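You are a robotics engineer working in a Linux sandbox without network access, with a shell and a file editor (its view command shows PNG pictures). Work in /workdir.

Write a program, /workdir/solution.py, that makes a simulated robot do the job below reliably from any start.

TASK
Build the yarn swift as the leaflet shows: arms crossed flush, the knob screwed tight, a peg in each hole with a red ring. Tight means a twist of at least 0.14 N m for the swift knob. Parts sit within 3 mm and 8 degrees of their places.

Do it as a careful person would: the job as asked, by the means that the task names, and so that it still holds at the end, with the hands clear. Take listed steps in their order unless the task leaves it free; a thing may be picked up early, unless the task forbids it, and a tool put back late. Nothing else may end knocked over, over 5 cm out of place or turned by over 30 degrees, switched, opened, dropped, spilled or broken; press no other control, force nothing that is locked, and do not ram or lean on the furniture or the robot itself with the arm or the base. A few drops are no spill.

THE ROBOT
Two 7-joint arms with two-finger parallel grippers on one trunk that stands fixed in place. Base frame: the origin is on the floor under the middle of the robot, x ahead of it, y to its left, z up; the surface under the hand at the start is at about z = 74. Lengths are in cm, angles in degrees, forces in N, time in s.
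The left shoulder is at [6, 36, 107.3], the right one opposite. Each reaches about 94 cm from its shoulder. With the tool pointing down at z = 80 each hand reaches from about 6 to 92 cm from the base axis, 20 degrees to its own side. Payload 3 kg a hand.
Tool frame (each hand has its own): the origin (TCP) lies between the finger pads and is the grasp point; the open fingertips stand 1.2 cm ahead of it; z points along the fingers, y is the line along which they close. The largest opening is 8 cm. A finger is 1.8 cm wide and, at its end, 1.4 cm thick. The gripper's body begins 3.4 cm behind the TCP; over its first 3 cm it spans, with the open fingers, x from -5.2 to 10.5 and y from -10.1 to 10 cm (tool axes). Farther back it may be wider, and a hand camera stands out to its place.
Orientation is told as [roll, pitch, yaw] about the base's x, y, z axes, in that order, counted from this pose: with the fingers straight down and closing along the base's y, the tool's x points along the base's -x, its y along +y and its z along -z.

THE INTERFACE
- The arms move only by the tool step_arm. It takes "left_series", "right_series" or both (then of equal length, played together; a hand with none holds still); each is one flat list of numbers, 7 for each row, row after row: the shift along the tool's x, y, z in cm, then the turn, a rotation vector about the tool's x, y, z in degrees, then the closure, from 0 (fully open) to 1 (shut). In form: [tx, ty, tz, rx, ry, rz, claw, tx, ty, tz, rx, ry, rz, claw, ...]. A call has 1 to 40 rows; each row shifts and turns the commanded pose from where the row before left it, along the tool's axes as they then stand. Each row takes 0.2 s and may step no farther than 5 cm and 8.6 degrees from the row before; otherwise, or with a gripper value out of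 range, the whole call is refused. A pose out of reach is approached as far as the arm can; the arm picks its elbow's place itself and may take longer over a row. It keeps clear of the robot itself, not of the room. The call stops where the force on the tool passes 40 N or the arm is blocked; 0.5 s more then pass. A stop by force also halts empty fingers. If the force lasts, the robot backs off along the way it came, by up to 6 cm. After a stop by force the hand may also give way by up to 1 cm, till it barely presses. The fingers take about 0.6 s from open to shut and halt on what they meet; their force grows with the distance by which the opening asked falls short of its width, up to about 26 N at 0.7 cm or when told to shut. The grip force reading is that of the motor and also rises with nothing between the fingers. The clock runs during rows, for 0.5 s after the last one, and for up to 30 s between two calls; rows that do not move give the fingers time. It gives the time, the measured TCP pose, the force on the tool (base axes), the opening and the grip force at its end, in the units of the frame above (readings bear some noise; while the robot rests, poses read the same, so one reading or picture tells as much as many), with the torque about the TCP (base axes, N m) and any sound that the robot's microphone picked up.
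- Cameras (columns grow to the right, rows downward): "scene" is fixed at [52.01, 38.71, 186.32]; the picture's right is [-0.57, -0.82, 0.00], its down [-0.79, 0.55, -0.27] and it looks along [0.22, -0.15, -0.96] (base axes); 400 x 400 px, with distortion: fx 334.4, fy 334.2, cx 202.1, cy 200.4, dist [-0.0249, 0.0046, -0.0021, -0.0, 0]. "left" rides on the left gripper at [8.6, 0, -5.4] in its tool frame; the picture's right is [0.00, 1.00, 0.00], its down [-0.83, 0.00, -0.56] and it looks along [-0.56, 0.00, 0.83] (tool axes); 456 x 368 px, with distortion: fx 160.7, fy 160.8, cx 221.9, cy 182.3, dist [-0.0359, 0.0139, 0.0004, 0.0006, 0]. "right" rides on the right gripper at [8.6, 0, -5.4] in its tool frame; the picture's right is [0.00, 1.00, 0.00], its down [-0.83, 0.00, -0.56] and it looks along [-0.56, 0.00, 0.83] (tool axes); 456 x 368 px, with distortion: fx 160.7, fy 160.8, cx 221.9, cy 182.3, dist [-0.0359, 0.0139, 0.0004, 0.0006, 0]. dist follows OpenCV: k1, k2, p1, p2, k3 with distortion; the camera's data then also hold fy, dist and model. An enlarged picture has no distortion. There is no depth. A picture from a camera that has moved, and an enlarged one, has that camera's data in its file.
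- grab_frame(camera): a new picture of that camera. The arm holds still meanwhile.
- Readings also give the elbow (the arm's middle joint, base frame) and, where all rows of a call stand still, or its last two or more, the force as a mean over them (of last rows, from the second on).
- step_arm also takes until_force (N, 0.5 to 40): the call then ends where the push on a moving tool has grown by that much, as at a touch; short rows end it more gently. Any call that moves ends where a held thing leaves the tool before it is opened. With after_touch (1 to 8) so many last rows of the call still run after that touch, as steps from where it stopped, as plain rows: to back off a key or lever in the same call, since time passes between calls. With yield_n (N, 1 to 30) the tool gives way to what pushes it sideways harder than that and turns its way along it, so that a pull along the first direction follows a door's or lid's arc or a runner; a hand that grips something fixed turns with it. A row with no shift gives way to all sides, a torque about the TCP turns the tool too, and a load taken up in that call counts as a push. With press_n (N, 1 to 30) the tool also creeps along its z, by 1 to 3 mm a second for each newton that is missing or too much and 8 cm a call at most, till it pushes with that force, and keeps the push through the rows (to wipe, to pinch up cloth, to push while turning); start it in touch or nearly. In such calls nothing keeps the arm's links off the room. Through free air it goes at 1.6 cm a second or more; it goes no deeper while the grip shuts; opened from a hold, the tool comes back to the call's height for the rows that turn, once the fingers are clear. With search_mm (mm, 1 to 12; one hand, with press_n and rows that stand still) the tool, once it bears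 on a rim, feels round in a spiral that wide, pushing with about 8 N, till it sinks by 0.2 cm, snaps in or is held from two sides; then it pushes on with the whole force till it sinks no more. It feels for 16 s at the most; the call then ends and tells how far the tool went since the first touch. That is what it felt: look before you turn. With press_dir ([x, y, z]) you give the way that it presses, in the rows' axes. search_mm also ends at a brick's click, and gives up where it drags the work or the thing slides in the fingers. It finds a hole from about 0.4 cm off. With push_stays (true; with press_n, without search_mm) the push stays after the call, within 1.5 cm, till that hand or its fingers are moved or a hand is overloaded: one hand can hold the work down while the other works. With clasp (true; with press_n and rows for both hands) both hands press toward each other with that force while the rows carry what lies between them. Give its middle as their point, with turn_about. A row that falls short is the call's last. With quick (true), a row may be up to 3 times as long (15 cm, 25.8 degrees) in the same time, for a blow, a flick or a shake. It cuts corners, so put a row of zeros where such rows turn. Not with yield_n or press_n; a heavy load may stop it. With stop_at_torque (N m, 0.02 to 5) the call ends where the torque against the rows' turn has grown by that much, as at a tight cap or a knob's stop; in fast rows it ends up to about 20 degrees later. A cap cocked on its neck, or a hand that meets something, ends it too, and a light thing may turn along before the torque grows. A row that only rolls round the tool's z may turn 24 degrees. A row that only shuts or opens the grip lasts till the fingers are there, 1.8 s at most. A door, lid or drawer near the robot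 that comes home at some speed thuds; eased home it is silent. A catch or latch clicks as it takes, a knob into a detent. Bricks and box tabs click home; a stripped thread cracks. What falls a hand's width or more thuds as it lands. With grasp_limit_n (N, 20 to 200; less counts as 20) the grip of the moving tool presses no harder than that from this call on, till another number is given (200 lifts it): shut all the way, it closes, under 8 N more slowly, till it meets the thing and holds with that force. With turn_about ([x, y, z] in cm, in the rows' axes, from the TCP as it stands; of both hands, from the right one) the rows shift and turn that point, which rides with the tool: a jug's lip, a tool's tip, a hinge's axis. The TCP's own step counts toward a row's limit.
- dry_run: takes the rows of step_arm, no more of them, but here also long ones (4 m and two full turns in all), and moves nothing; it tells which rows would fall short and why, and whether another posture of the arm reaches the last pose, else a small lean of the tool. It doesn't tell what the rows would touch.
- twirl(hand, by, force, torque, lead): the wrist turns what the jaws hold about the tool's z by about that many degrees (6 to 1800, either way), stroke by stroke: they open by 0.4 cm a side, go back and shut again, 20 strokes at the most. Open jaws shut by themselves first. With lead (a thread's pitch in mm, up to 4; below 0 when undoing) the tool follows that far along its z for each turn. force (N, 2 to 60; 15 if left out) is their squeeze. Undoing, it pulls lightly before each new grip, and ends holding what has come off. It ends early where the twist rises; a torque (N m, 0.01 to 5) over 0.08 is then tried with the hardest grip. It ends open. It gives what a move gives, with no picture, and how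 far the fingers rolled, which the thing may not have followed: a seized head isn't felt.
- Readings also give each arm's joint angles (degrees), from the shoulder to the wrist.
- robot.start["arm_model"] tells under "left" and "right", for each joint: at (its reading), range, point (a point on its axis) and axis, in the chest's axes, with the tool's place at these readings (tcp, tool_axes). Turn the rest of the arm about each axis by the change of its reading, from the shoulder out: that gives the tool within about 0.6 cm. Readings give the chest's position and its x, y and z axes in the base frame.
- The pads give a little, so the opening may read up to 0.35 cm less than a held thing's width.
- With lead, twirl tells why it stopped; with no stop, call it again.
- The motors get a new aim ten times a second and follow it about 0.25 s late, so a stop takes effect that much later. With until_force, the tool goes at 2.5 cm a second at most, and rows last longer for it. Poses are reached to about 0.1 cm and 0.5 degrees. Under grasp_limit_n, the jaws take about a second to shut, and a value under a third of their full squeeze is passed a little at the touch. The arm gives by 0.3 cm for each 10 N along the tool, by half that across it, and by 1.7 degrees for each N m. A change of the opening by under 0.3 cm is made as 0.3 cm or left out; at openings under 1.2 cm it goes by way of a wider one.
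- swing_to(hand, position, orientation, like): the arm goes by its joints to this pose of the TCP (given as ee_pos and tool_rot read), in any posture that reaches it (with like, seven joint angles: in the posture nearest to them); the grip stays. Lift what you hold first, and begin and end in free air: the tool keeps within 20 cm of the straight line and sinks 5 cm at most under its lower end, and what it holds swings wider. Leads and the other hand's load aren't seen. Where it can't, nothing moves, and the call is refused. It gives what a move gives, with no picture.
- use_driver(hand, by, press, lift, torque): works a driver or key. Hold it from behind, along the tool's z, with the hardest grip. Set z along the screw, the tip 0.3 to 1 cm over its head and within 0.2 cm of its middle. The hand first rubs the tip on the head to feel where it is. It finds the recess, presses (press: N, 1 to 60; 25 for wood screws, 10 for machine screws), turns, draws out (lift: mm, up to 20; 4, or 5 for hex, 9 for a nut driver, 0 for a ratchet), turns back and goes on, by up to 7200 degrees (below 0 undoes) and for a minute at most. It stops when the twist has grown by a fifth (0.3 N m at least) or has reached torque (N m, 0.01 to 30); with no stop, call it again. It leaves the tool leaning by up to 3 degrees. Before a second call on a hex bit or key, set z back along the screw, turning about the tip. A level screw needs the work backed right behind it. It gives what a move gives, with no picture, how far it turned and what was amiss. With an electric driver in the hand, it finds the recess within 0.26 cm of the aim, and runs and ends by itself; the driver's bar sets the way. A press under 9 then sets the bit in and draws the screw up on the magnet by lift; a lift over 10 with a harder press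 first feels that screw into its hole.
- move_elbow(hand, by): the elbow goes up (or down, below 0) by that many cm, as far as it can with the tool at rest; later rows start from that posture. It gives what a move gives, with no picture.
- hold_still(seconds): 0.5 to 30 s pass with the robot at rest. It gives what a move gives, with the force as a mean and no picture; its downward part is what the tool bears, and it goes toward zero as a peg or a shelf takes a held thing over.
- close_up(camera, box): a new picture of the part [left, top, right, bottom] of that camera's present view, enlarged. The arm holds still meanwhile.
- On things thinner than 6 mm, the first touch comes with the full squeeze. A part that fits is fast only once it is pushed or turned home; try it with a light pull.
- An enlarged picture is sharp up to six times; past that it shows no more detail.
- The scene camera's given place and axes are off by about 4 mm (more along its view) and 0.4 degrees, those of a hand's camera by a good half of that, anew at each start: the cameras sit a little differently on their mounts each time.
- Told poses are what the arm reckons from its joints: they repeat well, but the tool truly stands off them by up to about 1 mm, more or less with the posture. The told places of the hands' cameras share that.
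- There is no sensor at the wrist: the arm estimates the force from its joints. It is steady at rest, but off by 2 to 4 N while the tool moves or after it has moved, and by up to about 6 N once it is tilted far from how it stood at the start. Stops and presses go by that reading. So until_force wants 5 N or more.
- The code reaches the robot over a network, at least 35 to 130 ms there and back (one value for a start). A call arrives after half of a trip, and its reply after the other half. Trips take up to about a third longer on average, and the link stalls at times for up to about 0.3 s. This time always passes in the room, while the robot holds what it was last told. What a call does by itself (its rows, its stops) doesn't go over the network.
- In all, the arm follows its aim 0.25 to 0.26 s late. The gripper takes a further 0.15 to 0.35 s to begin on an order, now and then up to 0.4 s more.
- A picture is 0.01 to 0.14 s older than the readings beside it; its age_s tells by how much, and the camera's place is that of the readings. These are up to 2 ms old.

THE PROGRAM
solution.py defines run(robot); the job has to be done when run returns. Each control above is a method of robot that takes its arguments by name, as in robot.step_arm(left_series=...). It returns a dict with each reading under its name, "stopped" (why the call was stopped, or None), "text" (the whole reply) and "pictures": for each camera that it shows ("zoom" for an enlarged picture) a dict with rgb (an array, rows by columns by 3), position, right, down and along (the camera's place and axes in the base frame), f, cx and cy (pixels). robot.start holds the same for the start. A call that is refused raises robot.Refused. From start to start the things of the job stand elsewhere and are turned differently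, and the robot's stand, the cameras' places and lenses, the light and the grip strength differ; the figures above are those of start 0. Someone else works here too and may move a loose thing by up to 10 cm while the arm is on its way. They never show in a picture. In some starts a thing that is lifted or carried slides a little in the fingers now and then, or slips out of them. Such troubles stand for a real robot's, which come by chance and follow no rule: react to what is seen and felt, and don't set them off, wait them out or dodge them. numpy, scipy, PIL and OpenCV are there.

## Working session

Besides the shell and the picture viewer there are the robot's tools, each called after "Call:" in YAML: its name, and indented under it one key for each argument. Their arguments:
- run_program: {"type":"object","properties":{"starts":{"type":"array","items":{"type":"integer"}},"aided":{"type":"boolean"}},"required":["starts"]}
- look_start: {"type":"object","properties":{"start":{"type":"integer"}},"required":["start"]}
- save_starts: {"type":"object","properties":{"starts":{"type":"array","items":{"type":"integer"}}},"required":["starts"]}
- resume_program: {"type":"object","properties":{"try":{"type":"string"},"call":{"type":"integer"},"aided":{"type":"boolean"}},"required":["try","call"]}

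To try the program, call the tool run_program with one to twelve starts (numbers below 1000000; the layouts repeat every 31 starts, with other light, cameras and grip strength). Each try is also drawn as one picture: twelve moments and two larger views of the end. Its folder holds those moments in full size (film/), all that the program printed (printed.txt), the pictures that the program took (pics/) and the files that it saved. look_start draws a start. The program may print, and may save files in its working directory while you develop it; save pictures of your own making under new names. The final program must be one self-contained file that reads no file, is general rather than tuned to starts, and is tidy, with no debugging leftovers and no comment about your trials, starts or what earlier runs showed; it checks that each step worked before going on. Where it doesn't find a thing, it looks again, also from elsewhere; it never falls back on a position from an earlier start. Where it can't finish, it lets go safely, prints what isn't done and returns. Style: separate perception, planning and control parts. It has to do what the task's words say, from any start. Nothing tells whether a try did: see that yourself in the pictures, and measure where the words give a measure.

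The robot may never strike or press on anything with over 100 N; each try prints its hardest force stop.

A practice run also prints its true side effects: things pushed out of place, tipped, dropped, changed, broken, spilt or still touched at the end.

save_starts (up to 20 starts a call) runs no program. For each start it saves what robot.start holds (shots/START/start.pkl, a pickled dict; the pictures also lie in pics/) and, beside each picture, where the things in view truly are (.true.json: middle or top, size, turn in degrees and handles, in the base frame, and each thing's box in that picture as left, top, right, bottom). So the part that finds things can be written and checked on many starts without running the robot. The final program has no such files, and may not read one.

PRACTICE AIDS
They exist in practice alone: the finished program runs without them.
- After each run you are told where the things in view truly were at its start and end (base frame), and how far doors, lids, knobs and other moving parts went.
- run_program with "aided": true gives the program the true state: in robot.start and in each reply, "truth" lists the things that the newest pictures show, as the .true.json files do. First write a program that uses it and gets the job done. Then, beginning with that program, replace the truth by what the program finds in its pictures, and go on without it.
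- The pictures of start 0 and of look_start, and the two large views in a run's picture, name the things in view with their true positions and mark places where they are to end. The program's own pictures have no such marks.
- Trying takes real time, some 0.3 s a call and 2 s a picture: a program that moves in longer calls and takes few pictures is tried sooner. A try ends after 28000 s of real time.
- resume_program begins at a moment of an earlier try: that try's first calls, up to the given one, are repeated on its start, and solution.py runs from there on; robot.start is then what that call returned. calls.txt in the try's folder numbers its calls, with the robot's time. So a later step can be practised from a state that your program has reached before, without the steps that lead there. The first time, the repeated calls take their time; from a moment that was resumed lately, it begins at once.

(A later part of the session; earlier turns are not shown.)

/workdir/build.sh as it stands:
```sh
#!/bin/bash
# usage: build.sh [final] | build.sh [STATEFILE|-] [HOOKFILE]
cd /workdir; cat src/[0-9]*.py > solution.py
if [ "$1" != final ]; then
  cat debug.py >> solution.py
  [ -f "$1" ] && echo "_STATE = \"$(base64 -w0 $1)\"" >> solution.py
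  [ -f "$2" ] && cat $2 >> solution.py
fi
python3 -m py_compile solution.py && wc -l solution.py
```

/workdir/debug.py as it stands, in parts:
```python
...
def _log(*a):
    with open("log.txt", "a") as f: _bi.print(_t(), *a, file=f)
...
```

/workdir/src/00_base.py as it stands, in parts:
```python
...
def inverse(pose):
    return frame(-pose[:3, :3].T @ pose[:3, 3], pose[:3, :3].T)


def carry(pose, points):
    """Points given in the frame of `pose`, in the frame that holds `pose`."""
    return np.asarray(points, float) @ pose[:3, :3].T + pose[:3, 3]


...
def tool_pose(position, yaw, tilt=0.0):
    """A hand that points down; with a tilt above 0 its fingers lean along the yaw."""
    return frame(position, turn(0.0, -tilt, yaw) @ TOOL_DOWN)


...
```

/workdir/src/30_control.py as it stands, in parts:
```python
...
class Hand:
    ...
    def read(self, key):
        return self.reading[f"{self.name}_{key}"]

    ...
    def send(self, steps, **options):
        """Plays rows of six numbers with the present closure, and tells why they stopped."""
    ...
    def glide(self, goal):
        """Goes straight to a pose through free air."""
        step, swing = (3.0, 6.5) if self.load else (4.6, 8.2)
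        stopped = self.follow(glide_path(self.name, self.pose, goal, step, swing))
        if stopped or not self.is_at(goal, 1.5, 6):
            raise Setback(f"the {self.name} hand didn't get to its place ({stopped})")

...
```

```bash
cd /workdir && ls src_v1 && grep -n "def plant" -A75 src_v1/*job*.py | cut -c1-170 | head -150; cat h2.py; cat debug.py | head -150
```

```text
00_base.py
11_fit.py
12_parts.py
13_survey.py
14_observer.py
20_plan.py
30_control.py
40_job.py
373:    def plant(self, hand):
374-        """Stands the held peg in a hole with a red ring."""
375-        name, world = hand.load, self.world
376-        _, hole, seat = self.planner.best_hole(name, hand.name, hand.grip)
377-        if seat is None:
378-            raise Setback("no empty hole is in reach")
379-        focus = [np.add(box(1.7, 1.7, 0.5, ARM_HEIGHT), (hole.offset, 0, 0))]
380-        for _ in range(4):
381-            self.travel(hand, shifted(seat, (TENON + 3) * UP) @ hand.grip)
382-            wide = self.look(hand)
383-            self.observer.measure_load(hand, wide)
384-            self.observer.locate(hand, wide, hole.arm, (0.5, 0.5, 0.2, 1, 1, 3), focus)
385-            seat = frame(world.hole(hole.arm, hole.offset).position, seat[:3, :3])
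386-            hand.settle(shifted(seat, (TENON + 0.3) * UP) @ hand.grip, hand.held[:3, 3])
387-            hand.probe(shifted(seat, 0.7 * UP) @ hand.grip, step=0.15)
388-            if self.observer.depth_in_hole(hand, hole, focus) > 0.5:
389-                hand.probe(shifted(seat, 0.05 * UP) @ hand.grip, step=0.2)
390-                world.poses[name] = seat
391-                pose = self.observer.locate(hand, self.release(hand), name, (0.5, 0.5, 0.8, 3, 3, 0),
392-                                            [box(0.9, 0.9, TENON, PEG_LENGTH)])
393-                if pose[2, 3] > seat[2, 3] + 0.25:
394-                    raise Setback("the peg isn't down in its hole")
395-                world.mount(name, pose)
396-                return
397-            hand.rise(2)
398-        raise Setback("the peg doesn't go into its hole")
399-
400-
401-def run(robot):
402-    Job(robot).run()
def _pegs():
    return [t for t in _S["truth"] if "peg" in t["name"]]
def _brief():
    A = [t for t in _S["truth"] if "arm" in t["name"]]
    return " ".join("y%.0f t%.0f" % (t["yaw"], t["tilt"]) for t in A) + " | " + " ".join("%.0f" % (t["tilt"]) for t in _pegs())
_G = [(0.06, 0), (0.12, 0), (0.18, 0), (0.24, 0), (0.06, .1), (0.06, -.1), (0.06, .17), (0.06, -.17), (0, 0), (-.06, 0), (-.12, 0), (-.18, 0)]
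_PLAN = [(r, t, tw) for r, t in _G for tw in (40, 0, 40, 0)]
def _hook(job):
    robot = job.robot; hand = job.hands["right"]; world = job.world
    Observer.match = _match
    _, hole, seat = job.planner.best_hole(hand.load, hand.name, hand.grip)
    focus = [np.add(box(1.7, 1.7, 0.5, ARM_HEIGHT), (hole.offset, 0, 0))]
    job.travel(hand, shifted(seat, (TENON + 3) * UP) @ hand.grip)
    for k, (r, t, tw) in enumerate([(None, None, 0)] + _PLAN):
        wide = hand.look()
        if k < 2 or k % 4 == 1: job.observer.measure_load(hand, wide)
        before = world.poses[hole.arm]
        arm = job.observer.locate(hand, wide, hole.arm, (0.8, 0.8, 0.2, 1, 1, 4), focus)
        if k > 1: _log("ZZ", txt, "> moved %.2f %.1f" % (gap(arm[:3, 3], before[:3, 3]), wrapped(yaw_of(arm) - yaw_of(before))), _brief().split("|")[1])
        seat = frame(world.hole(hole.arm, hole.offset).position, seat[:3, :3])
        if r is None:
            hand.settle(shifted(seat, (TENON + 0.5) * UP) @ hand.grip, hand.held[:3, 3]); continue
        out = arm[:3, 0] * np.sign(hole.offset); side = np.cross(UP, out)
        aim = shifted(seat, r * out + t * side)
        hand.settle(shifted(aim, (TENON + 0.15) * UP) @ level(yaw=tw / 2) @ hand.grip, hand.held[:3, 3])
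        e0 = hand.load_pose[:3, 3] - seat[:3, 3]
        hand.follow([shifted(aim, (TENON + 0.15 - 0.7 * s) * UP) @ level(yaw=tw * (0.5 - s)) @ hand.grip for s in np.arange(1, 9) / 8], until_force=7)
        e1 = hand.load_pose[:3, 3] - seat[:3, 3]
        d = job.observer.depth_in_hole(hand, hole, focus)
        txt = "r%.2f t%.2f tw%d e0 %.2f %.2f e1 %.2f %.2f z%.2f depth %.2f %s" % (r, t, tw, e0 @ out, e0 @ side, e1 @ out, e1 @ side, TENON - e1[2], d, _brief().split("|")[0])
        hand.probe(shifted(hand.pose, 0.9 * UP), step=0.2)
        hand.glide(shifted(seat, (TENON + 0.5) * UP) @ hand.grip)
    return True
_HOOK = _hook


# ---------------- development hooks (not part of the final program) ----------------
import pickle as _pk, time as _tm, traceback as _tb, builtins as _bi, zlib as _zl, base64 as _b64
np.set_printoptions(precision=2, suppress=True, linewidth=200)
_S = dict(n=0, calls=0, last=None, robot=None, job=None); _KEEP = False; _STATE = None; _HOOK = None
def _t(): return "[%4d %6.1f]" % (_S["calls"], _S["last"]["time_s"] if _S["last"] else 0)
def _log(*a):
    with open("log.txt", "a") as f: _bi.print(_t(), *a, file=f)
def print(*a):
    _log("##", *a); _bi.print(_S["calls"], *a)
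def _ps(p): return "None" if p is None else "%s y%.1f l%.1f" % (p[:3, 3], yaw_of(p), lean_of(p))
class _Robot:
    def __init__(s, r): s._r = r; s.start = r.start; s.Refused = r.Refused
    def __getattr__(s, k):
        f = getattr(s._r, k)
        def g(**a):
            r = f(**a); _S["calls"] += 1
            if "time_s" in r: _S["last"] = r
            if k in ("step_arm", "swing_to", "move_elbow"):
                h = a.get("hand") or ("left" if "left_series" in a else "right")
                with open("joints.txt", "a") as jf: _bi.print(_S["calls"], h, r[h + "_ee_pos"], r[h + "_tool_rot"], r[h + "_joint angles"], r[h + "_elbow"], file=jf)
            if r.get("truth"): _S["truth"] = r["truth"]
            if r.get("stopped"):
                h = "left" if "left_series" in a else "right"
                _log("   STOP", r["stopped"][:70], r[h + "_ee_pos"], r[h + "_contact_force"])
            for l in r.get("text", "").split("\n"):
                if "heard" in l: _log("   SOUND", l)
            return r
        return g
def _truth(*keys):
    return " ".join("%s%s y%s t%s" % (t["name"][:9], t["centre"], t.get("yaw"), t.get("tilt")) for t in _S.get("truth", []) if any(k in t["name"] for k in keys))
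def _draw(m, txt):
    ims = []
    for e in m.edges[:3]:
        im = cv2.resize(e.view.rgb[:, :, ::-1].astype(np.uint8), (684, 552), interpolation=cv2.INTER_CUBIC); k = 684 / e.view.size[0]
        hit = ((np.abs(e.offsets) < 1.5) & (e.weights > 0.4)).any(-1)
        for q, h in zip(e.pixels, hit):
            cv2.circle(im, (int(round((q[0] + .5) * k - .5)), int(round((q[1] + .5) * k - .5))), 1, (0, 255, 0) if h else (255, 0, 255), -1)
        ims.append(im)
    im = np.hstack(ims) if ims else np.zeros((50, 300, 3), np.uint8); cv2.putText(im, txt, (3, 16), 0, .55, (0, 255, 255), 1); return im
def _dump(v): return dict(rgb=v.rgb.astype(np.uint8), focal=v.focal, centre=v.centre, lens=v.lens, camera=v.camera, tool=v.tool, screens=v.screens)
_match = Observer.match
def _match2(self, hand, wide, name, pose, spread, focus=None):
    m = _match(self, hand, wide, name, pose, spread, focus); _S["n"] += 1; d = inverse(pose) @ m.pose
    txt = "f%03d %s %s%s sup %.2f n%d" % (_S["n"], hand.name[0], "held " * (hand.load == name), name, m.support, m.count)
    _log("  ", txt, _ps(m.pose), "d", d[:3, 3], Rotation.from_matrix(d[:3, :3]).as_rotvec(degrees=True))
    cv2.imwrite("f%03d.jpg" % _S["n"], _draw(m, txt), [1, 80])
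    if 0.3 < m.support < 0.72 or _KEEP: _pk.dump(dict(views=[_dump(e.view) for e in m.edges], name=name, pose=pose, spread=spread, result=m.pose), open("f%03d.pkl" % _S["n"], "wb"))
    return m
Observer.match = _match2
_id = Observer.identify
def _id2(self, hand, name, hint, views):
    _S["n"] += 1; _pk.dump(dict(views=[_dump(v) for v in views], world=self.world.__dict__, name=name, hint=hint, truth=_S.get("truth")), open("i%03d.pkl" % _S["n"], "wb"))
    r = _id(self, hand, name, hint, views); p = self.world.poses.get(name, hint)
    m = fit_outline(self.screened(hand, name, views), part_of(name).shape, p, (1e-3, 0, 0, 0, 0, 0))
    _log("   i%03d identify" % _S["n"], name, r, "hint", _ps(hint), "->", _ps(p), "mid", middle_of(name, p), "sup %.2f" % m.support, _truth(name.split()[0] if name not in ARMS else name.split()[0]))
    cv2.imwrite("i%03d.jpg" % _S["n"], _draw(m, "i%03d %s %s %.2f" % (_S["n"], name, r, m.support)), [1, 80]); return r
Observer.identify = _id2
_ss = Observer.start_survey
def _ss2(self, views):
    _S["n"] += 1; _log("survey s%03d" % _S["n"])
    cv2.imwrite("s%03d.jpg" % _S["n"], np.hstack([v.rgb[:, :, ::-1] for v in views]).astype(np.uint8))
    _pk.dump(dict(views=[_dump(v) for v in views], world=self.world.__dict__, truth=_S.get("truth")), open("s%03d.pkl" % _S["n"], "wb"))
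    return _ss(self, views)
Observer.start_survey = _ss2
_fm = fit_mount
def fit_mount(tools, sightings, mount, height):
    r = _fm(tools, sightings, mount, height); d = inverse(mount) @ r[0]
    _pk.dump((tools, sightings, mount), open("cal%d.pkl" % _S["calls"], "wb"))
    _log("   mount", d[:3, 3], Rotation.from_matrix(d[:3, :3]).as_rotvec(degrees=True), "point", r[1], "miss %.2f" % r[2], len(tools)); return r
def _save(job):
    st = dict(world=job.world.__dict__, tight=job.tight, in_doubt=job.in_doubt, calls=_S["calls"], n=_S["n"],
              hands={n: {k: v for k, v in h.__dict__.items() if k not in ("robot", "reading")} for n, h in job.hands.items()})
    open("state%d.z" % _S["calls"], "wb").write(_zl.compress(_pk.dumps(st)))
def _wrap(cls, name, show=None):
    if not hasattr(cls, name): return
    f = getattr(cls, name)
    def g(s, *a, **k):
        if cls is Job:
            if name in ("advance", "plant", "thread_on", "rack_peg", "set_aside"): _save(s)
            _log(name, *[x.name + ":" + str(x.load) if isinstance(x, Hand) else x for x in a if isinstance(x, (Hand, str, Slide, float))])
        t0 = _tm.time(); r = f(s, *a, **k)
        if show: _log("   ->", name, show(s, r, *a))
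        if cls is Planner and _tm.time() - t0 > 3: _log("   slow", name, "%.0f s" % (_tm.time() - t0))
        return r
    setattr(cls, name, g)
for _n in ("advance", "handle", "set_down", "set_aside", "put_back", "thread_on", "start_thread", "screw_down", "plant", "rack_peg", "inspect", "look_around", "calibrate", "rake_out", "push", "slide", "examine"): _wrap(Job, _n)
for _n in ("spin_for", "slide_for", "exits", "site"): _wrap(Planner, _n)
_wrap(Job, "lower_onto", lambda s, r, *a: str(r))
_wrap(Job, "reach_for", lambda s, r, *a: "%s open %.1f cost %.1f tool %s %s" % (r[0].name, r[1].opening, r[1].cost, r[0].read("ee_pos"), r[0].read("tool_rot")))
_wrap(Observer, "take_stock", lambda s, r, *a: "missing %s " % s.world.missing() + " ".join("%s %s" % (n, p[:3, 3].round(1)) for n, p in s.world.poses.items()))
_wrap(Observer, "depth_in_hole", lambda s, r, *a: "%.2f" % r)
_wrap(Observer, "knob_gap", lambda s, r, *a: "%.2f" % r)
_wrap(Observer, "read_rings", lambda s, r, *a: str(s.world.redness[a[1]]))
_wrap(Hand, "wiggle", lambda s, r, *a: str(s.read("ee_pos")))
_wrap(Hand, "close", lambda s, r: "width %.2f" % s.width)
_ti = Job.tighten
def _ti2(hand, idle, twists):
    n = len(twists); r = _ti(hand, idle, twists); _log("   twists", r, "idle %.2f" % idle, np.array(twists[n:]) - idle); return r
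Job.tighten = staticmethod(_ti2)
def _job(robot):
    robot = _Robot(robot)
    if _STATE:
        pics = {h: robot._r.grab_frame(camera=h)["pictures"][h] for h in HANDS}
        robot.start = dict(robot._r.hold_still(seconds=0.5), pictures=pics)
    job = Job(robot)
    if _STATE:
        st = _pk.loads(_zl.decompress(_b64.b64decode(_STATE)))
        job.world.__dict__.update(st["world"]); job.tight, job.in_doubt = st["tight"], st["in_doubt"]; _S["calls"], _S["n"] = st["calls"] + 3, st["n"]
        for n, h in job.hands.items(): h.__dict__.update(st["hands"][n])
    _S["job"] = job
    return job
def run(robot):
    try:
        job = _job(robot)
        if not (_HOOK and _HOOK(job)): job.run()
    except Exception:
        _log(_tb.format_exc()); _bi.print(_tb.format_exc()[-900:])
    _log("end")
```

View /workdir/start0/pics/000_scene.png

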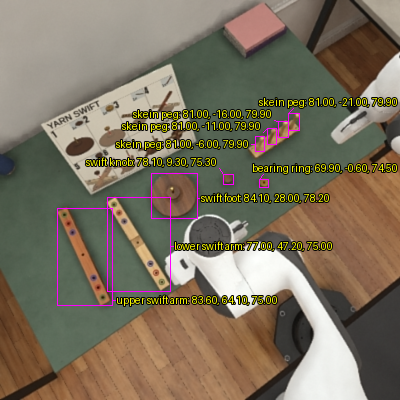

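```bash
cd /workdir && for d in runs/*; do if [ -f $d/log.txt ]; then s=$(grep -h "depth_in_hole" $d/log.txt | awk '{printf "%s ", $NF}' | cut -c1-100); [ -n "$s" ] && echo "$(basename $d): $s"; fi; done; sed -n 1,258p src/11_fit.py
```

```text
027_start2: 0.64 0.56 0.62 0.70 
029_start1: 0.52 0.53 0.62 0.61 
029_start11: 0.60 0.56 0.56 0.59 
029_start2: 0.61 0.53 0.63 0.60 
029_start4: 0.62 0.56 0.61 0.04 0.57 
032_start4: 0.23 0.49 0.47 0.47 0.48 0.26 
033_start4: 0.60 0.57 0.56 0.65 0.55 0.55 0.08 0.11 0.59 0.12 0.56 0.21 0.18 0.12 0.27 0.25 0.57 0.55 0.56 0.54 


# =============================================================================
# Perception: pictures, outlines of the parts, and fitting one to the other
# =============================================================================

OPPONENT = np.array([[0.40, 0.45, 0.15], [1.0, -1.0, 0.0], [0.4, 0.4, -0.8]], np.float32)


def pierced(eye, points, boxes):
    """Which sight lines from `eye` to the points pass through one of the boxes."""
    rays = points - eye
    rays = np.where(np.abs(rays) < 1e-9, 1e-9, rays)[..., None, :]
    a, b = (boxes[:, 0] - eye) / rays, (boxes[:, 1] - eye) / rays
    enter, leave = np.minimum(a, b).max(-1), np.maximum(a, b).min(-1)
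    return ((enter < leave) & (enter < 1.0) & (leave > 0.0)).any(-1)


class View:
    """A picture with its camera and with the boxes that are known to hide things in it."""

    def __init__(self, picture, camera, tool=None, screens=()):
        self.rgb = np.asarray(picture["rgb"], np.float32)
        self.colour = cv2.GaussianBlur(self.rgb @ OPPONENT.T, (0, 0), 0.7)
        self.size = np.array(self.rgb.shape[1::-1])
        self.focal = np.array([picture["f"], picture.get("fy", picture["f"])])
        self.centre = np.array([picture["cx"], picture["cy"]])
        self.lens = np.array(picture.get("dist", np.zeros(5)), float)
        self.camera, self.tool, self.screens = camera, tool, list(screens)

    @property
    def eye(self):
        return self.camera[:3, 3]

    def behind(self, screens):
        """The same view, with further things that hide part of it."""
        view = copy.copy(self)
        view.screens = self.screens + list(screens)
        return view

    def project(self, points, camera=None):
        local = carry(inverse(self.camera if camera is None else camera), points)
        depth = np.maximum(local[..., 2], 1e-3)
        x, y = np.clip(local[..., 0] / depth, -3, 3), np.clip(local[..., 1] / depth, -3, 3)
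        k1, k2, p1, p2, k3 = self.lens
        r2 = x * x + y * y
        gain = 1 + r2 * (k1 + r2 * (k2 + r2 * k3))
        bent = np.stack([x * gain + 2 * p1 * x * y + p2 * (r2 + 2 * x * x),
                         y * gain + 2 * p2 * x * y + p1 * (r2 + 2 * y * y)], -1)
        return bent * self.focal + self.centre

    def unscreened(self, points):
        clear = np.ones(points.shape[:-1], bool)
        for pose, boxes in self.screens:
            back = inverse(pose)
            clear &= ~pierced(carry(back, self.eye), carry(back, points), boxes)
        return clear

    def sees(self, points):
        pixels = self.project(points)
        return ((pixels > 3) & (pixels < self.size - 4)).all(-1) & self.unscreened(points)

    @staticmethod
    def sample(image, pixels):
        """Bilinear samples of an image at an array of pixels."""
        flat = pixels.reshape(-1, 2).astype(np.float32)
        rows = -(-len(flat) // 1000)
        grid = np.resize(flat, (rows, 1000, 2))
        values = cv2.remap(image, grid, None, cv2.INTER_LINEAR, borderMode=cv2.BORDER_REPLICATE)
        return values.reshape((rows * 1000,) + image.shape[2:])[:len(flat)].reshape(
            pixels.shape[:-1] + image.shape[2:])


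def circle(radius, centre, spacing):
    """Points and tangents round a level circle."""
    count = int(np.clip(2 * np.pi * radius / spacing, 24, 96))
    angles = np.arange(count) * 2 * np.pi / count
    outward = np.stack([np.cos(angles), np.sin(angles), 0 * angles], -1)
    return np.asarray(centre) + radius * outward, np.cross(UP, outward)


def line(start, end, spacing):
    """Points and tangents along a straight edge."""
    start, end = np.asarray(start, float), np.asarray(end, float)
    length = np.linalg.norm(end - start)
    count = max(int(round(length / spacing)), 1)
    shares = (np.arange(count)[:, None] + 0.5) / count
    return start + shares * (end - start), np.tile((end - start) / length, (count, 1))


def joined(pieces):
    return np.vstack([p[0] for p in pieces]), np.vstack([p[1] for p in pieces])


class Turned:
    """A round part, given by its profile (radius, height) from the bottom to the top.

    `creases` are the corners of the profile that show as lines on the part, and
    `marks` are further circles on faces that look up.
    """

    def __init__(self, profile, creases=(), marks=(), spacing=0.15):
        self.profile = np.array(profile, float)
        self.creases, self.marks, self.spacing = creases, marks, spacing

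    def radius_at(self, heights):
        radii, levels = self.profile.T
        return np.interp(heights, levels + 1e-6 * np.arange(len(levels)), radii, left=0, right=0)

    def outline(self, eye):
        steps = np.diff(self.profile, axis=0)
        normals = np.stack([steps[:, 1], -steps[:, 0]], -1) / np.hypot(*steps.T)[:, None]
        pieces = [circle(r, (0, 0, z), self.spacing) for r, z in self.marks if eye[2] > z]
        for (r, z), (dr, dz), (nr, nz) in zip(self.profile, steps, normals):
            cosine = (r - nz * (eye[2] - z) / nr) / np.hypot(*eye[:2]) if nr > 1e-6 else 2.0
            if abs(cosine) < 1:
                for side in (-1, 1):
                    out = heading(azimuth(eye) + side * np.degrees(np.arccos(cosine)))
                    pieces.append(line(r * out + z * UP, (r + dr) * out + (z + dz) * UP, self.spacing))
        for index in range(1, len(self.profile) - 1):
            r, z = self.profile[index]
            points, tangents = circle(r, (0, 0, z), self.spacing)
            outward = np.cross(tangents, UP)
            below, above = (((nr * outward + nz * UP) * (eye - points)).sum(-1) > 0
                            for nr, nz in normals[index - 1:index + 1])
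            shown = (below != above) | (below & above & (index in self.creases))
            pieces.append((points[shown], tangents[shown]))
        points, tangents = joined(pieces)
        rays = (eye - points) / np.linalg.norm(eye - points, axis=-1, keepdims=True)
        walk = points[:, None] + np.geomspace(0.06, 9.0, 28)[:, None] * rays[:, None]
        covered = (np.hypot(walk[..., 0], walk[..., 1]) < self.radius_at(walk[..., 2]) - 0.02).any(-1)
        return points[~covered], tangents[~covered]


class Blocks:
    """A part made of boxes, with its edges and the circles on the faces that look up."""

    def __init__(self, boxes, edges, marks):
        self.boxes = np.array(boxes, float)
        self.points, self.tangents = joined([line(a, b, 0.3) for a, b in edges]
                                            + [circle(r, at, 0.25) for r, at in marks])

    def outline(self, eye):
        shown = ~pierced(eye, self.points, self.boxes + np.array([[0.01], [-0.01]]))
        return self.points[shown], self.tangents[shown]


Edges = namedtuple("Edges", "view points pixels normals offsets weights")
Match = namedtuple("Match", "pose support count edges")


def trace_edges(view, shape, pose, reach):
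    """The strongest steps of colour across a shape's outline, up to `reach` cm beside it."""
    points, tangents = shape.outline(carry(inverse(pose), view.eye))
    seen = view.sees(carry(pose, points))
    points, tangents = points[seen], tangents[seen]
    if len(points) < 6:
        return None
    placed = carry(pose, points)
    pixels = view.project(placed)
    along = view.project(carry(pose, points + 0.01 * tangents)) - pixels
    along /= np.maximum(np.linalg.norm(along, axis=-1, keepdims=True), 1e-9)
    normals = along[:, ::-1] * [-1, 1]
    scale = view.focal[0] / np.median(np.linalg.norm(placed - view.eye, axis=-1))
    span = int(np.clip(reach * scale, 5, 70)) + 2
    across = pixels[:, None] + np.arange(-span, span + 1)[:, None] * normals[:, None]
    strip = np.mean([view.sample(view.colour, across + k * along[:, None]) for k in (-1.5, 0, 1.5)], 0)
    slope = np.linalg.norm(strip[:, 2:] - strip[:, :-2], axis=-1)
    before, here, after = slope[:, :-2], slope[:, 1:-1], slope[:, 2:]
    grain = np.clip(np.percentile(slope, 25), 0.8, 3.0)
    peaks = np.where((here >= before) & (here > after), here, 0.0)
    best = np.argsort(-peaks, axis=1)[:, :6]
    fine = 0.5 * (before - after) / np.minimum(before - 2 * here + after, -1e-6)
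    height = np.take_along_axis(peaks, best, 1)
    offsets = best - (span - 2) + np.clip(np.take_along_axis(fine, best, 1), -0.5, 0.5)
    clear = height ** 4 / (height ** 4 + (3.5 * grain) ** 4)
    weights = clear * (0.5 + 0.5 * height / np.maximum(height[:, :1], 1e-6))
    return Edges(view, points, pixels, normals, offsets, weights)


def edge_slopes(edges, pose, spread, pivot):
    """How far each point moves across the outline for each change in `spread`."""
    columns = []
    for change in np.diag(spread)[spread > 0]:
        moved = edges.view.project(carry(pose @ pivot @ nudge(0.01 * change) @ inverse(pivot), edges.points))
        columns.append(100 * ((moved - edges.pixels) * edges.normals).sum(-1))
    return np.stack(columns, -1)


def best_change(slopes, offsets, weights, start, guesses):
    """The change, in units of the spread, that lays most of the outline on edges."""
    freedom = slopes.shape[1]

    def agreement(changes, width):
        misses = offsets - (changes @ slopes.T)[..., None]
        return weights * np.exp(-0.5 * (misses / width) ** 2)

    def improved(changes, widths):
        for width in widths:
            votes = agreement(changes, width)
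            trust = votes.max(-1) / width ** 2
            aims = offsets[np.arange(len(offsets)), votes.argmax(-1)]
            normal = (slopes.T * trust[:, None]) @ slopes + 4 * np.eye(freedom)
            changes = np.linalg.solve(normal, ((trust * aims) @ slopes - 4 * start)[..., None])[..., 0]
        return changes

    changes = np.zeros((1, freedom))
    if guesses:
        tries = np.vstack([changes, np.random.default_rng(0).uniform(-1, 1, (guesses, freedom))])
        width = max(np.sqrt((slopes ** 2).sum(-1).mean()) / 6, 2.0)
        tries = tries[np.argsort(-agreement(tries, width).max(-1).sum(-1))[:24]]
        changes = np.vstack([changes, improved(tries, np.geomspace(width, 2.0, 5))])
    changes = improved(changes, np.geomspace(2.0, 0.8, 5))
    merit = agreement(changes, 1.0).max(-1).sum(-1) - 2 * ((changes + start) ** 2).sum(-1)
    return changes[np.argmax(merit)]


def fit_outline(views, shape, pose, spread, pivot=np.eye(4)):
    """Moves a shape from `pose` till its outline lies on the edges in the views.

    `spread` tells how far it may be off along and about the axes of `pivot`, a frame
    on the shape.  The support of the match is the share of the outline that found an edge.
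    """
    spread = np.array(spread, float)
    free = spread > 0
    gone = np.zeros(free.sum())
    for share, guesses in ((1.0, 500), (0.4, 200), (0.1, 0), (0.1, 0), (0.0, 0)):
        reach = share * (1.3 * spread[:3].max() + 0.1 * spread[3:].max())
        found = [e for e in (trace_edges(v, shape, pose, reach) for v in views) if e]
        if not found:
            return Match(pose, 0.0, 0, [])
        offsets, weights = np.vstack([e.offsets for e in found]), np.vstack([e.weights for e in found])
        if share:
            scale = share if guesses else 1.0
            slopes = np.vstack([edge_slopes(e, pose, spread * scale, pivot) for e in found])
            step = best_change(slopes, offsets, weights, gone * scale, guesses) * scale
            change = np.zeros(6)
            change[free] = step * spread[free]
            pose, gone = rigid(pose @ pivot @ nudge(change) @ inverse(pivot)), gone + step
    hits = ((np.abs(offsets) < 1.5) & (weights > 0.4)).any(-1)
    return Match(pose, float(hits.mean()) * (len(hits) > 40), len(hits), found)


def fit_mount(tools, sightings, mount, height):
    """The camera's place on the hand, from where it saw one point of known height at several poses of the tool.

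    Returns that place, the point, and the largest miss.
    """
    def placed(values):
        return np.array([carry(tool @ mount @ nudge(values), seen) for tool, seen in zip(tools, sightings)])

    def misses(values):
        points = placed(values[:6])
        return np.r_[(points - (*values[6:], height)).ravel() / 0.07, values[:6] / (0.25, 0.25, 0.45, 0.25, 0.25, 0.25)]

    values = least_squares(misses, np.r_[np.zeros(6), placed(np.zeros(6)).mean(0)[:2]], loss="soft_l1").x
    point = np.r_[values[6:], height]
    return mount @ nudge(values[:6]), point, np.linalg.norm(placed(values[:6]) - point, axis=-1).max()
```

```bash
cd /workdir && grep ZZ runs/033_start4/log.txt | cut -c15-170; grep -c . runs/033_start4/joints.txt; sed -n 10,50p runs/033_start4/joints.txt | cut -c1-120
```

```text
ZZ r0.06 t0.00 tw40 e0 0.11 0.00 e1 -0.01 -0.02 z0.62 depth 0.60 y130 t0 y-139 t0  > moved 0.03 -0.5  0 0 0 0
ZZ r0.06 t0.00 tw0 e0 0.08 0.02 e1 0.06 0.01 z0.56 depth 0.57 y130 t0 y-139 t0  > moved 0.02 -0.2  0 0 0 1
ZZ r0.06 t0.00 tw40 e0 0.05 -0.00 e1 -0.01 -0.10 z0.59 depth 0.56 y129 t0 y-140 t0  > moved 0.01 -0.7  0 0 0 1
ZZ r0.06 t0.00 tw0 e0 0.06 0.02 e1 0.03 -0.02 z0.64 depth 0.65 y129 t0 y-140 t0  > moved 0.01 -0.5  0 0 0 0
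ZZ r0.12 t0.00 tw40 e0 0.12 -0.03 e1 0.11 0.12 z0.55 depth 0.55 y129 t0 y-140 t0  > moved 0.12 0.0  0 0 0 0
ZZ r0.12 t0.00 tw0 e0 0.11 0.00 e1 0.22 -0.06 z0.56 depth 0.55 y127 t0 y-144 t2  > moved 0.26 -0.9  19 90 90 1
ZZ r0.12 t0.00 tw40 e0 0.11 -0.03 e1 0.15 0.04 z0.54 depth 0.08 y128 t2 y-142 t2  > moved 0.03 0.2  19 90 90 1
ZZ r0.12 t0.00 tw0 e0 0.12 0.00 e1 0.11 -0.01 z0.59 depth 0.11 y128 t3 y-142 t3  > moved 0.01 -0.0  19 90 90 1
ZZ r0.18 t0.00 tw40 e0 0.21 0.01 e1 0.08 -0.02 z0.58 depth 0.59 y127 t0 y-143 t0  > moved 0.05 -0.7  19 90 90 0
ZZ r0.18 t0.00 tw0 e0 0.14 -0.01 e1 0.21 0.00 z0.57 depth 0.12 y127 t2 y-143 t2  > moved 0.02 0.2  20 90 90 1
ZZ r0.18 t0.00 tw40 e0 0.18 -0.04 e1 0.08 -0.09 z0.63 depth 0.56 y127 t0 y-143 t0  > moved 0.02 -0.7  20 90 90 0
ZZ r0.18 t0.00 tw0 e0 0.21 -0.04 e1 0.15 0.09 z0.58 depth 0.21 y127 t2 y-143 t2  > moved 0.02 0.0  20 90 90 0
ZZ r0.24 t0.00 tw40 e0 0.25 0.00 e1 0.18 0.03 z0.61 depth 0.18 y126 t2 y-144 t2  > moved 0.03 -0.5  20 90 90 1
ZZ r0.24 t0.00 tw0 e0 0.25 -0.01 e1 0.30 0.01 z0.61 depth 0.12 y126 t3 y-144 t3  > moved 0.05 0.0  20 90 90 1
ZZ r0.24 t0.00 tw40 e0 0.26 -0.02 e1 0.16 0.02 z0.62 depth 0.27 y126 t2 y-144 t2  > moved 0.03 -0.5  20 90 90 0
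ZZ r0.24 t0.00 tw0 e0 0.27 -0.01 e1 0.12 0.02 z0.59 depth 0.25 y125 t2 y-145 t2  > moved 0.01 0.2  20 90 90 0
ZZ r0.06 t0.10 tw40 e0 0.09 0.05 e1 0.06 0.11 z0.55 depth 0.57 y126 t0 y-144 t0  > moved 0.02 0.1  20 90 90 0
ZZ r0.06 t0.10 tw0 e0 0.07 0.11 e1 0.02 0.15 z0.53 depth 0.55 y126 t0 y-144 t0  > moved 0.02 0.0  20 90 90 0
ZZ r0.06 t0.10 tw40 e0 0.07 0.06 e1 0.08 0.13 z0.56 depth 0.56 y126 t0 y-144 t0  > moved 0.02 0.1  20 90 90 0
ZZ r0.06 t0.10 tw0 e0 0.10 0.09 e1 0.04 0.12 z0.56 depth 0.54 y126 t0 y-144 t0  > moved 0.02 0.1  20 90 90 0
ZZ r0.06 t-0.10 tw40 e0 0.05 0.05 e1 0.00 -0.15 z0.59 depth 0.04 y126 t3 y-143 t3  > moved 0.07 0.3  20 90 90 0
ZZ r0.06 t-0.10 tw0 e0 0.05 -0.13 e1 -0.01 -0.09 z0.59 depth 0.59 y126 t0 y-144 t0  > moved 0.04 -0.6  20 90 90 1
ZZ r0.06 t-0.10 tw40 e0 -0.00 -0.09 e1 0.07 -0.10 z0.51 depth 0.06 y126 t2 y-144 t2  > moved 0.03 0.2  20 90 90 0
ZZ r0.06 t-0.10 tw0 e0 0.07 -0.07 e1 0.09 -0.16 z0.54 depth 0.08 y126 t3 y-144 t3  > moved 0.01 0.0  20 90 90 0
ZZ r0.06 t0.17 tw40 e0 0.04 0.19 e1 0.06 0.14 z0.59 depth 0.54 y127 t0 y-143 t0  > moved 0.01 0.3  20 90 90 1
ZZ r0.06 t0.17 tw0 e0 0.04 0.10 e1 0.06 0.21 z0.54 depth 0.58 y127 t0 y-143 t0  > moved 0.03 0.4  20 90 90 1
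ZZ r0.06 t0.17 tw40 e0 0.05 0.15 e1 0.07 0.12 z0.62 depth 0.60 y127 t0 y-143 t0  > moved 0.01 0.3  20 90 90 0
ZZ r0.06 t0.17 tw0 e0 0.09 0.19 e1 0.03 0.14 z0.55 depth 0.53 y127 t0 y-143 t0  > moved 0.02 0.2  20 90 90 0
ZZ r0.06 t-0.17 tw40 e0 0.03 -0.19 e1 0.03 -0.08 z0.52 depth 0.08 y128 t2 y-142 t2  > moved 0.02 0.3  20 90 90 0
ZZ r0.06 t-0.17 tw0 e0 0.07 -0.20 e1 0.04 -0.09 z0.57 depth 0.06 y128 t3 y-142 t3  > moved 0.02 0.1  20 90 90 0
ZZ r0.06 t-0.17 tw40 e0 0.04 -0.18 e1 0.03 -0.13 z0.52 depth 0.02 y128 t2 y-142 t2  > moved 0.04 0.2  20 90 90 0
ZZ r0.06 t-0.17 tw0 e0 0.07 -0.15 e1 0.06 -0.18 z0.57 depth 0.07 y128 t3 y-142 t3  > moved 0.02 0.0  20 90 90 1
ZZ r0.00 t0.00 tw40 e0 0.02 0.04 e1 -0.01 -0.11 z0.67 depth 0.62 y127 t0 y-143 t0  > moved 0.03 -0.7  20 90 90 0
ZZ r0.00 t0.00 tw0 e0 -0.02 -0.01 e1 -0.01 0.00 z0.49 depth 0.50 y127 t0 y-143 t0  > moved 0.02 -0.4  20 90 90 1
ZZ r0.00 t0.00 tw40 e0 0.02 -0.00 e1 0.05 -0.01 z0.58 depth 0.61 y127 t0 y-143 t0  > moved 0.02 -0.4  21 90 90 1
ZZ r0.00 t0.00 tw0 e0 0.00 -0.02 e1 0.02 0.07 z0.52 depth 0.53 y127 t0 y-143 t0  > moved 0.01 -0.0  21 90 90 0
ZZ r-0.06 t0.00 tw40 e0 -0.06 -0.04 e1 0.00 0.06 z0.57 depth 0.58 y126 t0 y-144 t0  > moved 0.04 -0.3  21 90 90 1
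ZZ r-0.06 t0.00 tw0 e0 -0.03 0.03 e1 0.00 -0.03 z0.55 depth 0.51 y126 t0 y-144 t0  > moved 0.02 -0.2  21 90 90 0
ZZ r-0.06 t0.00 tw40 e0 -0.03 0.02 e1 -0.01 -0.04 z0.51 depth 0.56 y126 t0 y-144 t0  > moved 0.02 -0.2  21 90 90 1
ZZ r-0.06 t0.00 tw0 e0 0.01 0.00 e1 0.02 -0.04 z0.52 depth 0.23 y126 t2 y-144 t2  > moved 0.01 -0.5  21 90 90 1
ZZ r-0.12 t0.00 tw40 e0 -0.12 -0.00 e1 -0.08 0.01 z0.41 depth 0.08 y126 t2 y-144 t2  > moved 0.01 0.3  21 90 90 0
ZZ r-0.12 t0.00 tw0 e0 -0.12 -0.02 e1 -0.13 0.03 z0.56 depth 0.07 y126 t3 y-144 t3  > moved 0.02 0.0  21 90 90 0
ZZ r-0.12 t0.00 tw40 e0 -0.16 -0.05 e1 -0.03 0.11 z0.49 depth 0.47 y126 t0 y-144 t0  > moved 0.02 -0.1  21 90 90 1
ZZ r-0.12 t0.00 tw0 e0 -0.10 0.01 e1 -0.07 0.05 z0.56 depth 0.14 y125 t2 y-144 t2  > moved 0.02 -0.0  21 90 90 1
ZZ r-0.18 t0.00 tw40 e0 -0.19 -0.00 e1 -0.10 -0.01 z0.52 depth 0.06 y126 t2 y-144 t2  > moved 0.02 0.2  21 90 90 1
ZZ r-0.18 t0.00 tw0 e0 -0.18 0.01 e1 -0.18 -0.02 z0.60 depth 0.06 y126 t3 y-144 t3  > moved 0.01 -0.1  21 90 90 1
ZZ r-0.18 t0.00 tw40 e0 -0.20 0.01 e1 -0.09 -0.04 z0.50 depth 0.07 y126 t2 y-144 t2  > moved 0.02 0.1  21 90 90 1
339
882 right [69.6, 1.16, 89.37] [0.1, 1.9, 62.2] [23.4, 46.3, 9.8, 75.6, -9.2, 60.5, -27.2] [31.6, -23.4, 123.2]
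883 right [69.59, 1.0, 89.38] [-0.2, 1.2, 61.7] [23.3, 45.6, 9.8, 76.9, -9.1, 59.1, -26.7] [31.39, -23.49, 123.6]
884 right [69.59, 1.02, 89.36] [-0.2, 1.2, 61.7] [23.3, 45.7, 9.8, 76.9, -9.1, 59.1, -26.7] [31.39, -23.49, 123.6]
885 right [69.55, 1.16, 88.58] [0.0, 1.6, 22.3] [27.7, 46.4, 3.5, 76.1, -2.7, 59.2, 9.3] [31.01, -22.29, 123.1]
889 right [69.53, 1.16, 89.52] [0.0, 1.6, 22.4] [27.7, 45.6, 3.6, 76.0, -2.6, 60.1, 9.2] [30.92, -22.4, 123.49]
890 right [69.55, 1.15, 89.66] [-0.1, 1.7, 41.6] [25.6, 45.7, 6.7, 75.8, -5.9, 60.4, -8.2] [31.1, -22.92, 123.49]
894 right [69.54, 1.0, 89.36] [0.3, 1.3, 42.0] [25.2, 45.6, 6.9, 76.6, -5.7, 59.4, -8.9] [31.19, -23.01, 123.61]
895 right [69.46, 1.09, 88.64] [-0.4, 1.4, 42.0] [25.7, 46.0, 6.5, 76.9, -6.3, 58.6, -8.4] [31.19, -22.8, 123.32]
899 right [69.47, 1.09, 89.53] [-0.5, 1.4, 42.0] [25.7, 45.3, 6.6, 76.8, -6.3, 59.4, -8.4] [31.01, -22.91, 123.7]
900 right [69.5, 1.06, 89.73] [0.3, 1.3, 42.1] [25.2, 45.2, 7.0, 76.7, -5.7, 59.7, -8.9] [31.09, -23.1, 123.7]
904 right [69.48, 0.97, 89.39] [0.1, 1.3, 62.1] [22.9, 45.6, 10.2, 77.1, -9.1, 59.3, -27.2] [31.5, -23.7, 123.61]
905 right [69.39, 1.06, 88.63] [-0.2, 1.8, 22.0] [27.7, 46.1, 3.5, 76.5, -2.9, 59.3, 9.8] [30.98, -22.31, 123.29]
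909 right [69.42, 0.97, 89.52] [-0.2, 1.8, 22.1] [27.6, 45.4, 3.6, 76.3, -2.9, 60.2, 9.6] [30.81, -22.41, 123.61]
910 right [69.41, 1.09, 89.77] [-0.2, 1.3, 41.7] [25.4, 45.1, 6.8, 76.9, -6.1, 59.7, -8.2] [31.0, -23.01, 123.81]
914 right [69.38, 0.84, 89.29] [0.1, 0.9, 42.1] [25.0, 44.9, 7.1, 78.1, -6.0, 58.3, -8.9] [31.01, -23.22, 123.9]
915 right [69.32, 0.94, 89.39] [0.2, 1.6, 42.1] [25.2, 45.3, 7.0, 77.1, -6.0, 59.6, -8.8] [31.09, -23.1, 123.7]
916 right [69.42, 0.9, 89.41] [0.2, 1.6, 42.1] [25.1, 45.4, 7.0, 76.8, -6.0, 59.7, -8.9] [31.21, -23.11, 123.62]
917 right [69.34, 0.92, 89.32] [-0.2, 1.3, 41.6] [25.4, 45.1, 6.8, 77.6, -6.2, 58.9, -8.2] [31.01, -23.1, 123.81]
918 right [69.29, 0.92, 88.56] [-0.2, 1.3, 42.1] [25.3, 45.6, 6.9, 77.9, -6.3, 58.1, -8.6] [31.19, -23.0, 123.61]
922 right [69.34, 0.89, 89.57] [-0.2, 1.3, 42.1] [25.3, 44.9, 6.9, 77.6, -6.2, 59.1, -8.6] [31.0, -23.11, 123.9]
923 right [69.33, 0.98, 89.6] [0.2, 1.7, 42.1] [25.2, 45.2, 7.1, 76.8, -6.0, 60.0, -8.8] [31.1, -23.12, 123.7]
929 right [69.36, 0.76, 89.42] [-0.3, 1.4, 61.9] [22.9, 45.0, 10.1, 78.0, -9.5, 58.9, -26.7] [31.31, -23.7, 123.9]
930 right [69.26, 0.79, 89.4] [0.2, 1.6, 61.9] [22.8, 45.2, 10.3, 77.7, -9.3, 59.4, -26.9] [31.41, -23.71, 123.81]
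931 right [69.34, 0.77, 89.36] [0.2, 1.6, 61.9] [22.8, 45.4, 10.3, 77.4, -9.3, 59.5, -26.9] [31.38, -23.7, 123.69]
932 right [69.35, 0.9, 88.67] [-0.1, 1.1, 22.5] [27.4, 45.4, 3.8, 77.9, -3.1, 58.0, 9.3] [30.79, -22.52, 123.62]
936 right [69.45, 0.87, 89.48] [-0.5, 1.4, 22.1] [27.6, 45.1, 3.6, 77.0, -3.3, 59.5, 9.8] [30.68, -22.49, 123.81]
937 right [69.24, 0.86, 89.73] [0.2, 1.5, 41.8] [25.0, 44.7, 7.2, 77.5, -6.0, 59.6, -8.5] [30.99, -23.2, 124.0]
941 right [69.37, 0.78, 89.41] [0.2, 1.5, 41.8] [24.9, 45.1, 7.1, 77.4, -6.0, 59.4, -8.6] [31.1, -23.2, 123.79]
942 right [69.41, 0.73, 89.42] [-0.2, 1.2, 41.8] [25.1, 44.9, 7.0, 77.9, -6.3, 58.8, -8.4] [31.02, -23.19, 123.91]
943 right [69.4, 0.7, 89.3] [0.2, 1.5, 42.3] [24.8, 45.2, 7.2, 77.3, -6.1, 59.3, -9.1] [31.19, -23.2, 123.69]
944 right [69.42, 0.72, 89.39] [0.2, 1.5, 42.3] [24.8, 45.1, 7.2, 77.3, -6.1, 59.4, -9.1] [31.1, -23.2, 123.79]
945 right [69.37, 0.69, 88.66] [-0.6, 1.6, 41.8] [25.3, 45.6, 6.7, 77.7, -6.7, 58.5, -8.1] [31.19, -23.02, 123.6]
949 right [69.34, 0.76, 89.54] [-0.5, 1.6, 41.8] [25.3, 44.9, 6.8, 77.5, -6.6, 59.4, -8.2] [30.97, -23.1, 123.9]
950 right [69.38, 0.74, 89.76] [0.2, 1.5, 41.8] [24.9, 44.8, 7.2, 77.3, -6.0, 59.7, -8.6] [31.0, -23.2, 123.9]
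954 right [69.26, 0.32, 89.34] [0.1, 1.6, 61.9] [22.3, 44.6, 10.4, 78.7, -9.4, 58.8, -27.1] [31.31, -24.0, 124.11]
955 right [69.28, 0.4, 88.67] [-0.3, 1.4, 22.2] [27.1, 44.9, 3.8, 78.7, -3.3, 58.0, 9.4] [30.81, -22.7, 123.91]
959 right [69.34, 0.4, 89.56] [-0.3, 1.4, 22.1] [27.1, 44.3, 3.8, 78.3, -3.3, 58.9, 9.5] [30.6, -22.79, 124.21]
960 right [69.16, 0.39, 89.69] [-0.1, 1.1, 42.1] [24.6, 43.8, 7.3, 79.3, -6.3, 58.4, -8.8] [30.79, -23.49, 124.4]
964 right [69.26, 0.42, 89.36] [0.0, 1.8, 42.1] [24.7, 44.8, 7.2, 78.0, -6.3, 59.4, -8.9] [31.11, -23.31, 124.0]
965 right [69.25, 0.4, 89.35] [0.3, 1.4, 42.1] [24.4, 44.5, 7.4, 78.5, -6.0, 58.8, -9.1] [31.11, -23.51, 124.11]
966 right [69.35, 0.4, 89.36] [-0.4, 1.5, 42.1] [24.8, 44.7, 7.1, 78.3, -6.6, 58.9, -8.6] [31.0, -23.32, 124.0]
```

```bash
cd /workdir && cat > h3.py <<'EOF'
def _hook(job):
    hand = job.hands["right"]
    hand.glide(tool_pose((69.5, 1, 100), 42))
    def show(tag, ref):
        d = inverse(ref) @ hand.pose
        tip = carry(d, (0, 0, 8)) - (0, 0, 8)
        _log("ZZ %-8s" % tag, "%6.3f %6.3f %6.3f" % tuple(d[:3, 3]), "| %5.2f %5.2f %5.2f" % tuple(Rotation.from_matrix(d[:3, :3]).as_rotvec(degrees=True)), "| tip %5.2f %5.2f" % tuple(tip[:2]), hand.read("joint angles"))
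    ref = hand.pose
    for k in range(3):
        hand.send([np.zeros(6)]); show("zero", ref)
    for k in range(6):
        hand.send([np.array([0, 0, 0.1, 0, 0, 0])] * 4, until_force=7); show("z+.4", ref)
    for k in range(2):
        hand.send([np.array([0, 0, -0.1, 0, 0, 0])] * 4); show("z-.4", ref)
    ref = hand.pose
    for s in (1, 1, 1, 1, -1, -1, -1, -1):
        hand.send([np.array([0, 0.03 * s, 0, 0, 0, 0])]); show("y%+.2f" % (0.03 * s), ref)
    ref = hand.pose
    for s in (1, 1, 1, -1, -1, -1):
        hand.send([np.array([0.05 * s, 0, 0, 0, 0, 0])]); show("x%+.2f" % (0.05 * s), ref)
    ref = hand.pose
    for s in (1, 1, 1, 1, -1, -1, -1, -1):
        hand.send([np.array([0, 0, 0, 0.2 * s, 0, 0])]); show("rx%+.2f" % (0.2 * s), ref)
    ref = hand.pose
    for s in (1, -1, 1, 1, -1, -1):
        hand.send([np.array([0, 0.03 * s, 0.2, 0, 0, 0])]); show("yz%+.2f" % (0.03 * s), ref)
    return True
_HOOK = _hook
EOF
./build.sh - h3.py
```

```text
2504 solution.py
```

Call:
run_program:
  starts: [4]
  aided: true

```text
start 4: the program ran to its end; ended at 42 s after 40 calls; force stops 0; side effects: none; picture: runs/034_start4/film.png
truly, at the start (base frame, cm): swift foot middle [74.1, 10.9, 78.2], turned -155.0 degrees; bearing ring middle [83.7, -5.4, 74.5], turned -36.0 degrees; lower swift arm middle [75.3, 34.3, 75.0], turned 176.0 degrees; upper swift arm middle [83.9, 48.5, 75.0], turned 165.0 degrees; skein peg middle [76.0, -6.0, 79.9], turned -90.0 degrees; skein peg middle [76.0, -11.0, 79.9], turned -90.0 degrees; skein peg middle [76.0, -16.0, 79.9], turned -90.0 degrees; skein peg middle [76.0, -21.0, 79.9], turned -90.0 degrees; swift knob middle [64.5, -24.8, 75.3], turned -157.0 degrees
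truly, at the end (base frame, cm): swift foot middle [74.1, 10.9, 78.2], turned -155.0 degrees; bearing ring middle [83.7, -5.4, 74.5], turned -36.0 degrees; lower swift arm middle [75.3, 34.3, 75.0], turned 176.0 degrees; upper swift arm middle [83.9, 48.5, 75.0], turned 165.0 degrees; skein peg middle [76.0, -6.0, 79.9], turned -90.0 degrees; skein peg middle [76.0, -11.0, 79.9], turned -90.0 degrees; skein peg middle [76.0, -16.0, 79.9], turned -90.0 degrees; skein peg middle [76.0, -21.0, 79.9], turned -90.0 degrees; swift knob middle [64.5, -24.8, 75.3], turned -157.0 degrees; leaflet middle [102.1, 6.8, 87.3], turned -76.0 degrees
```

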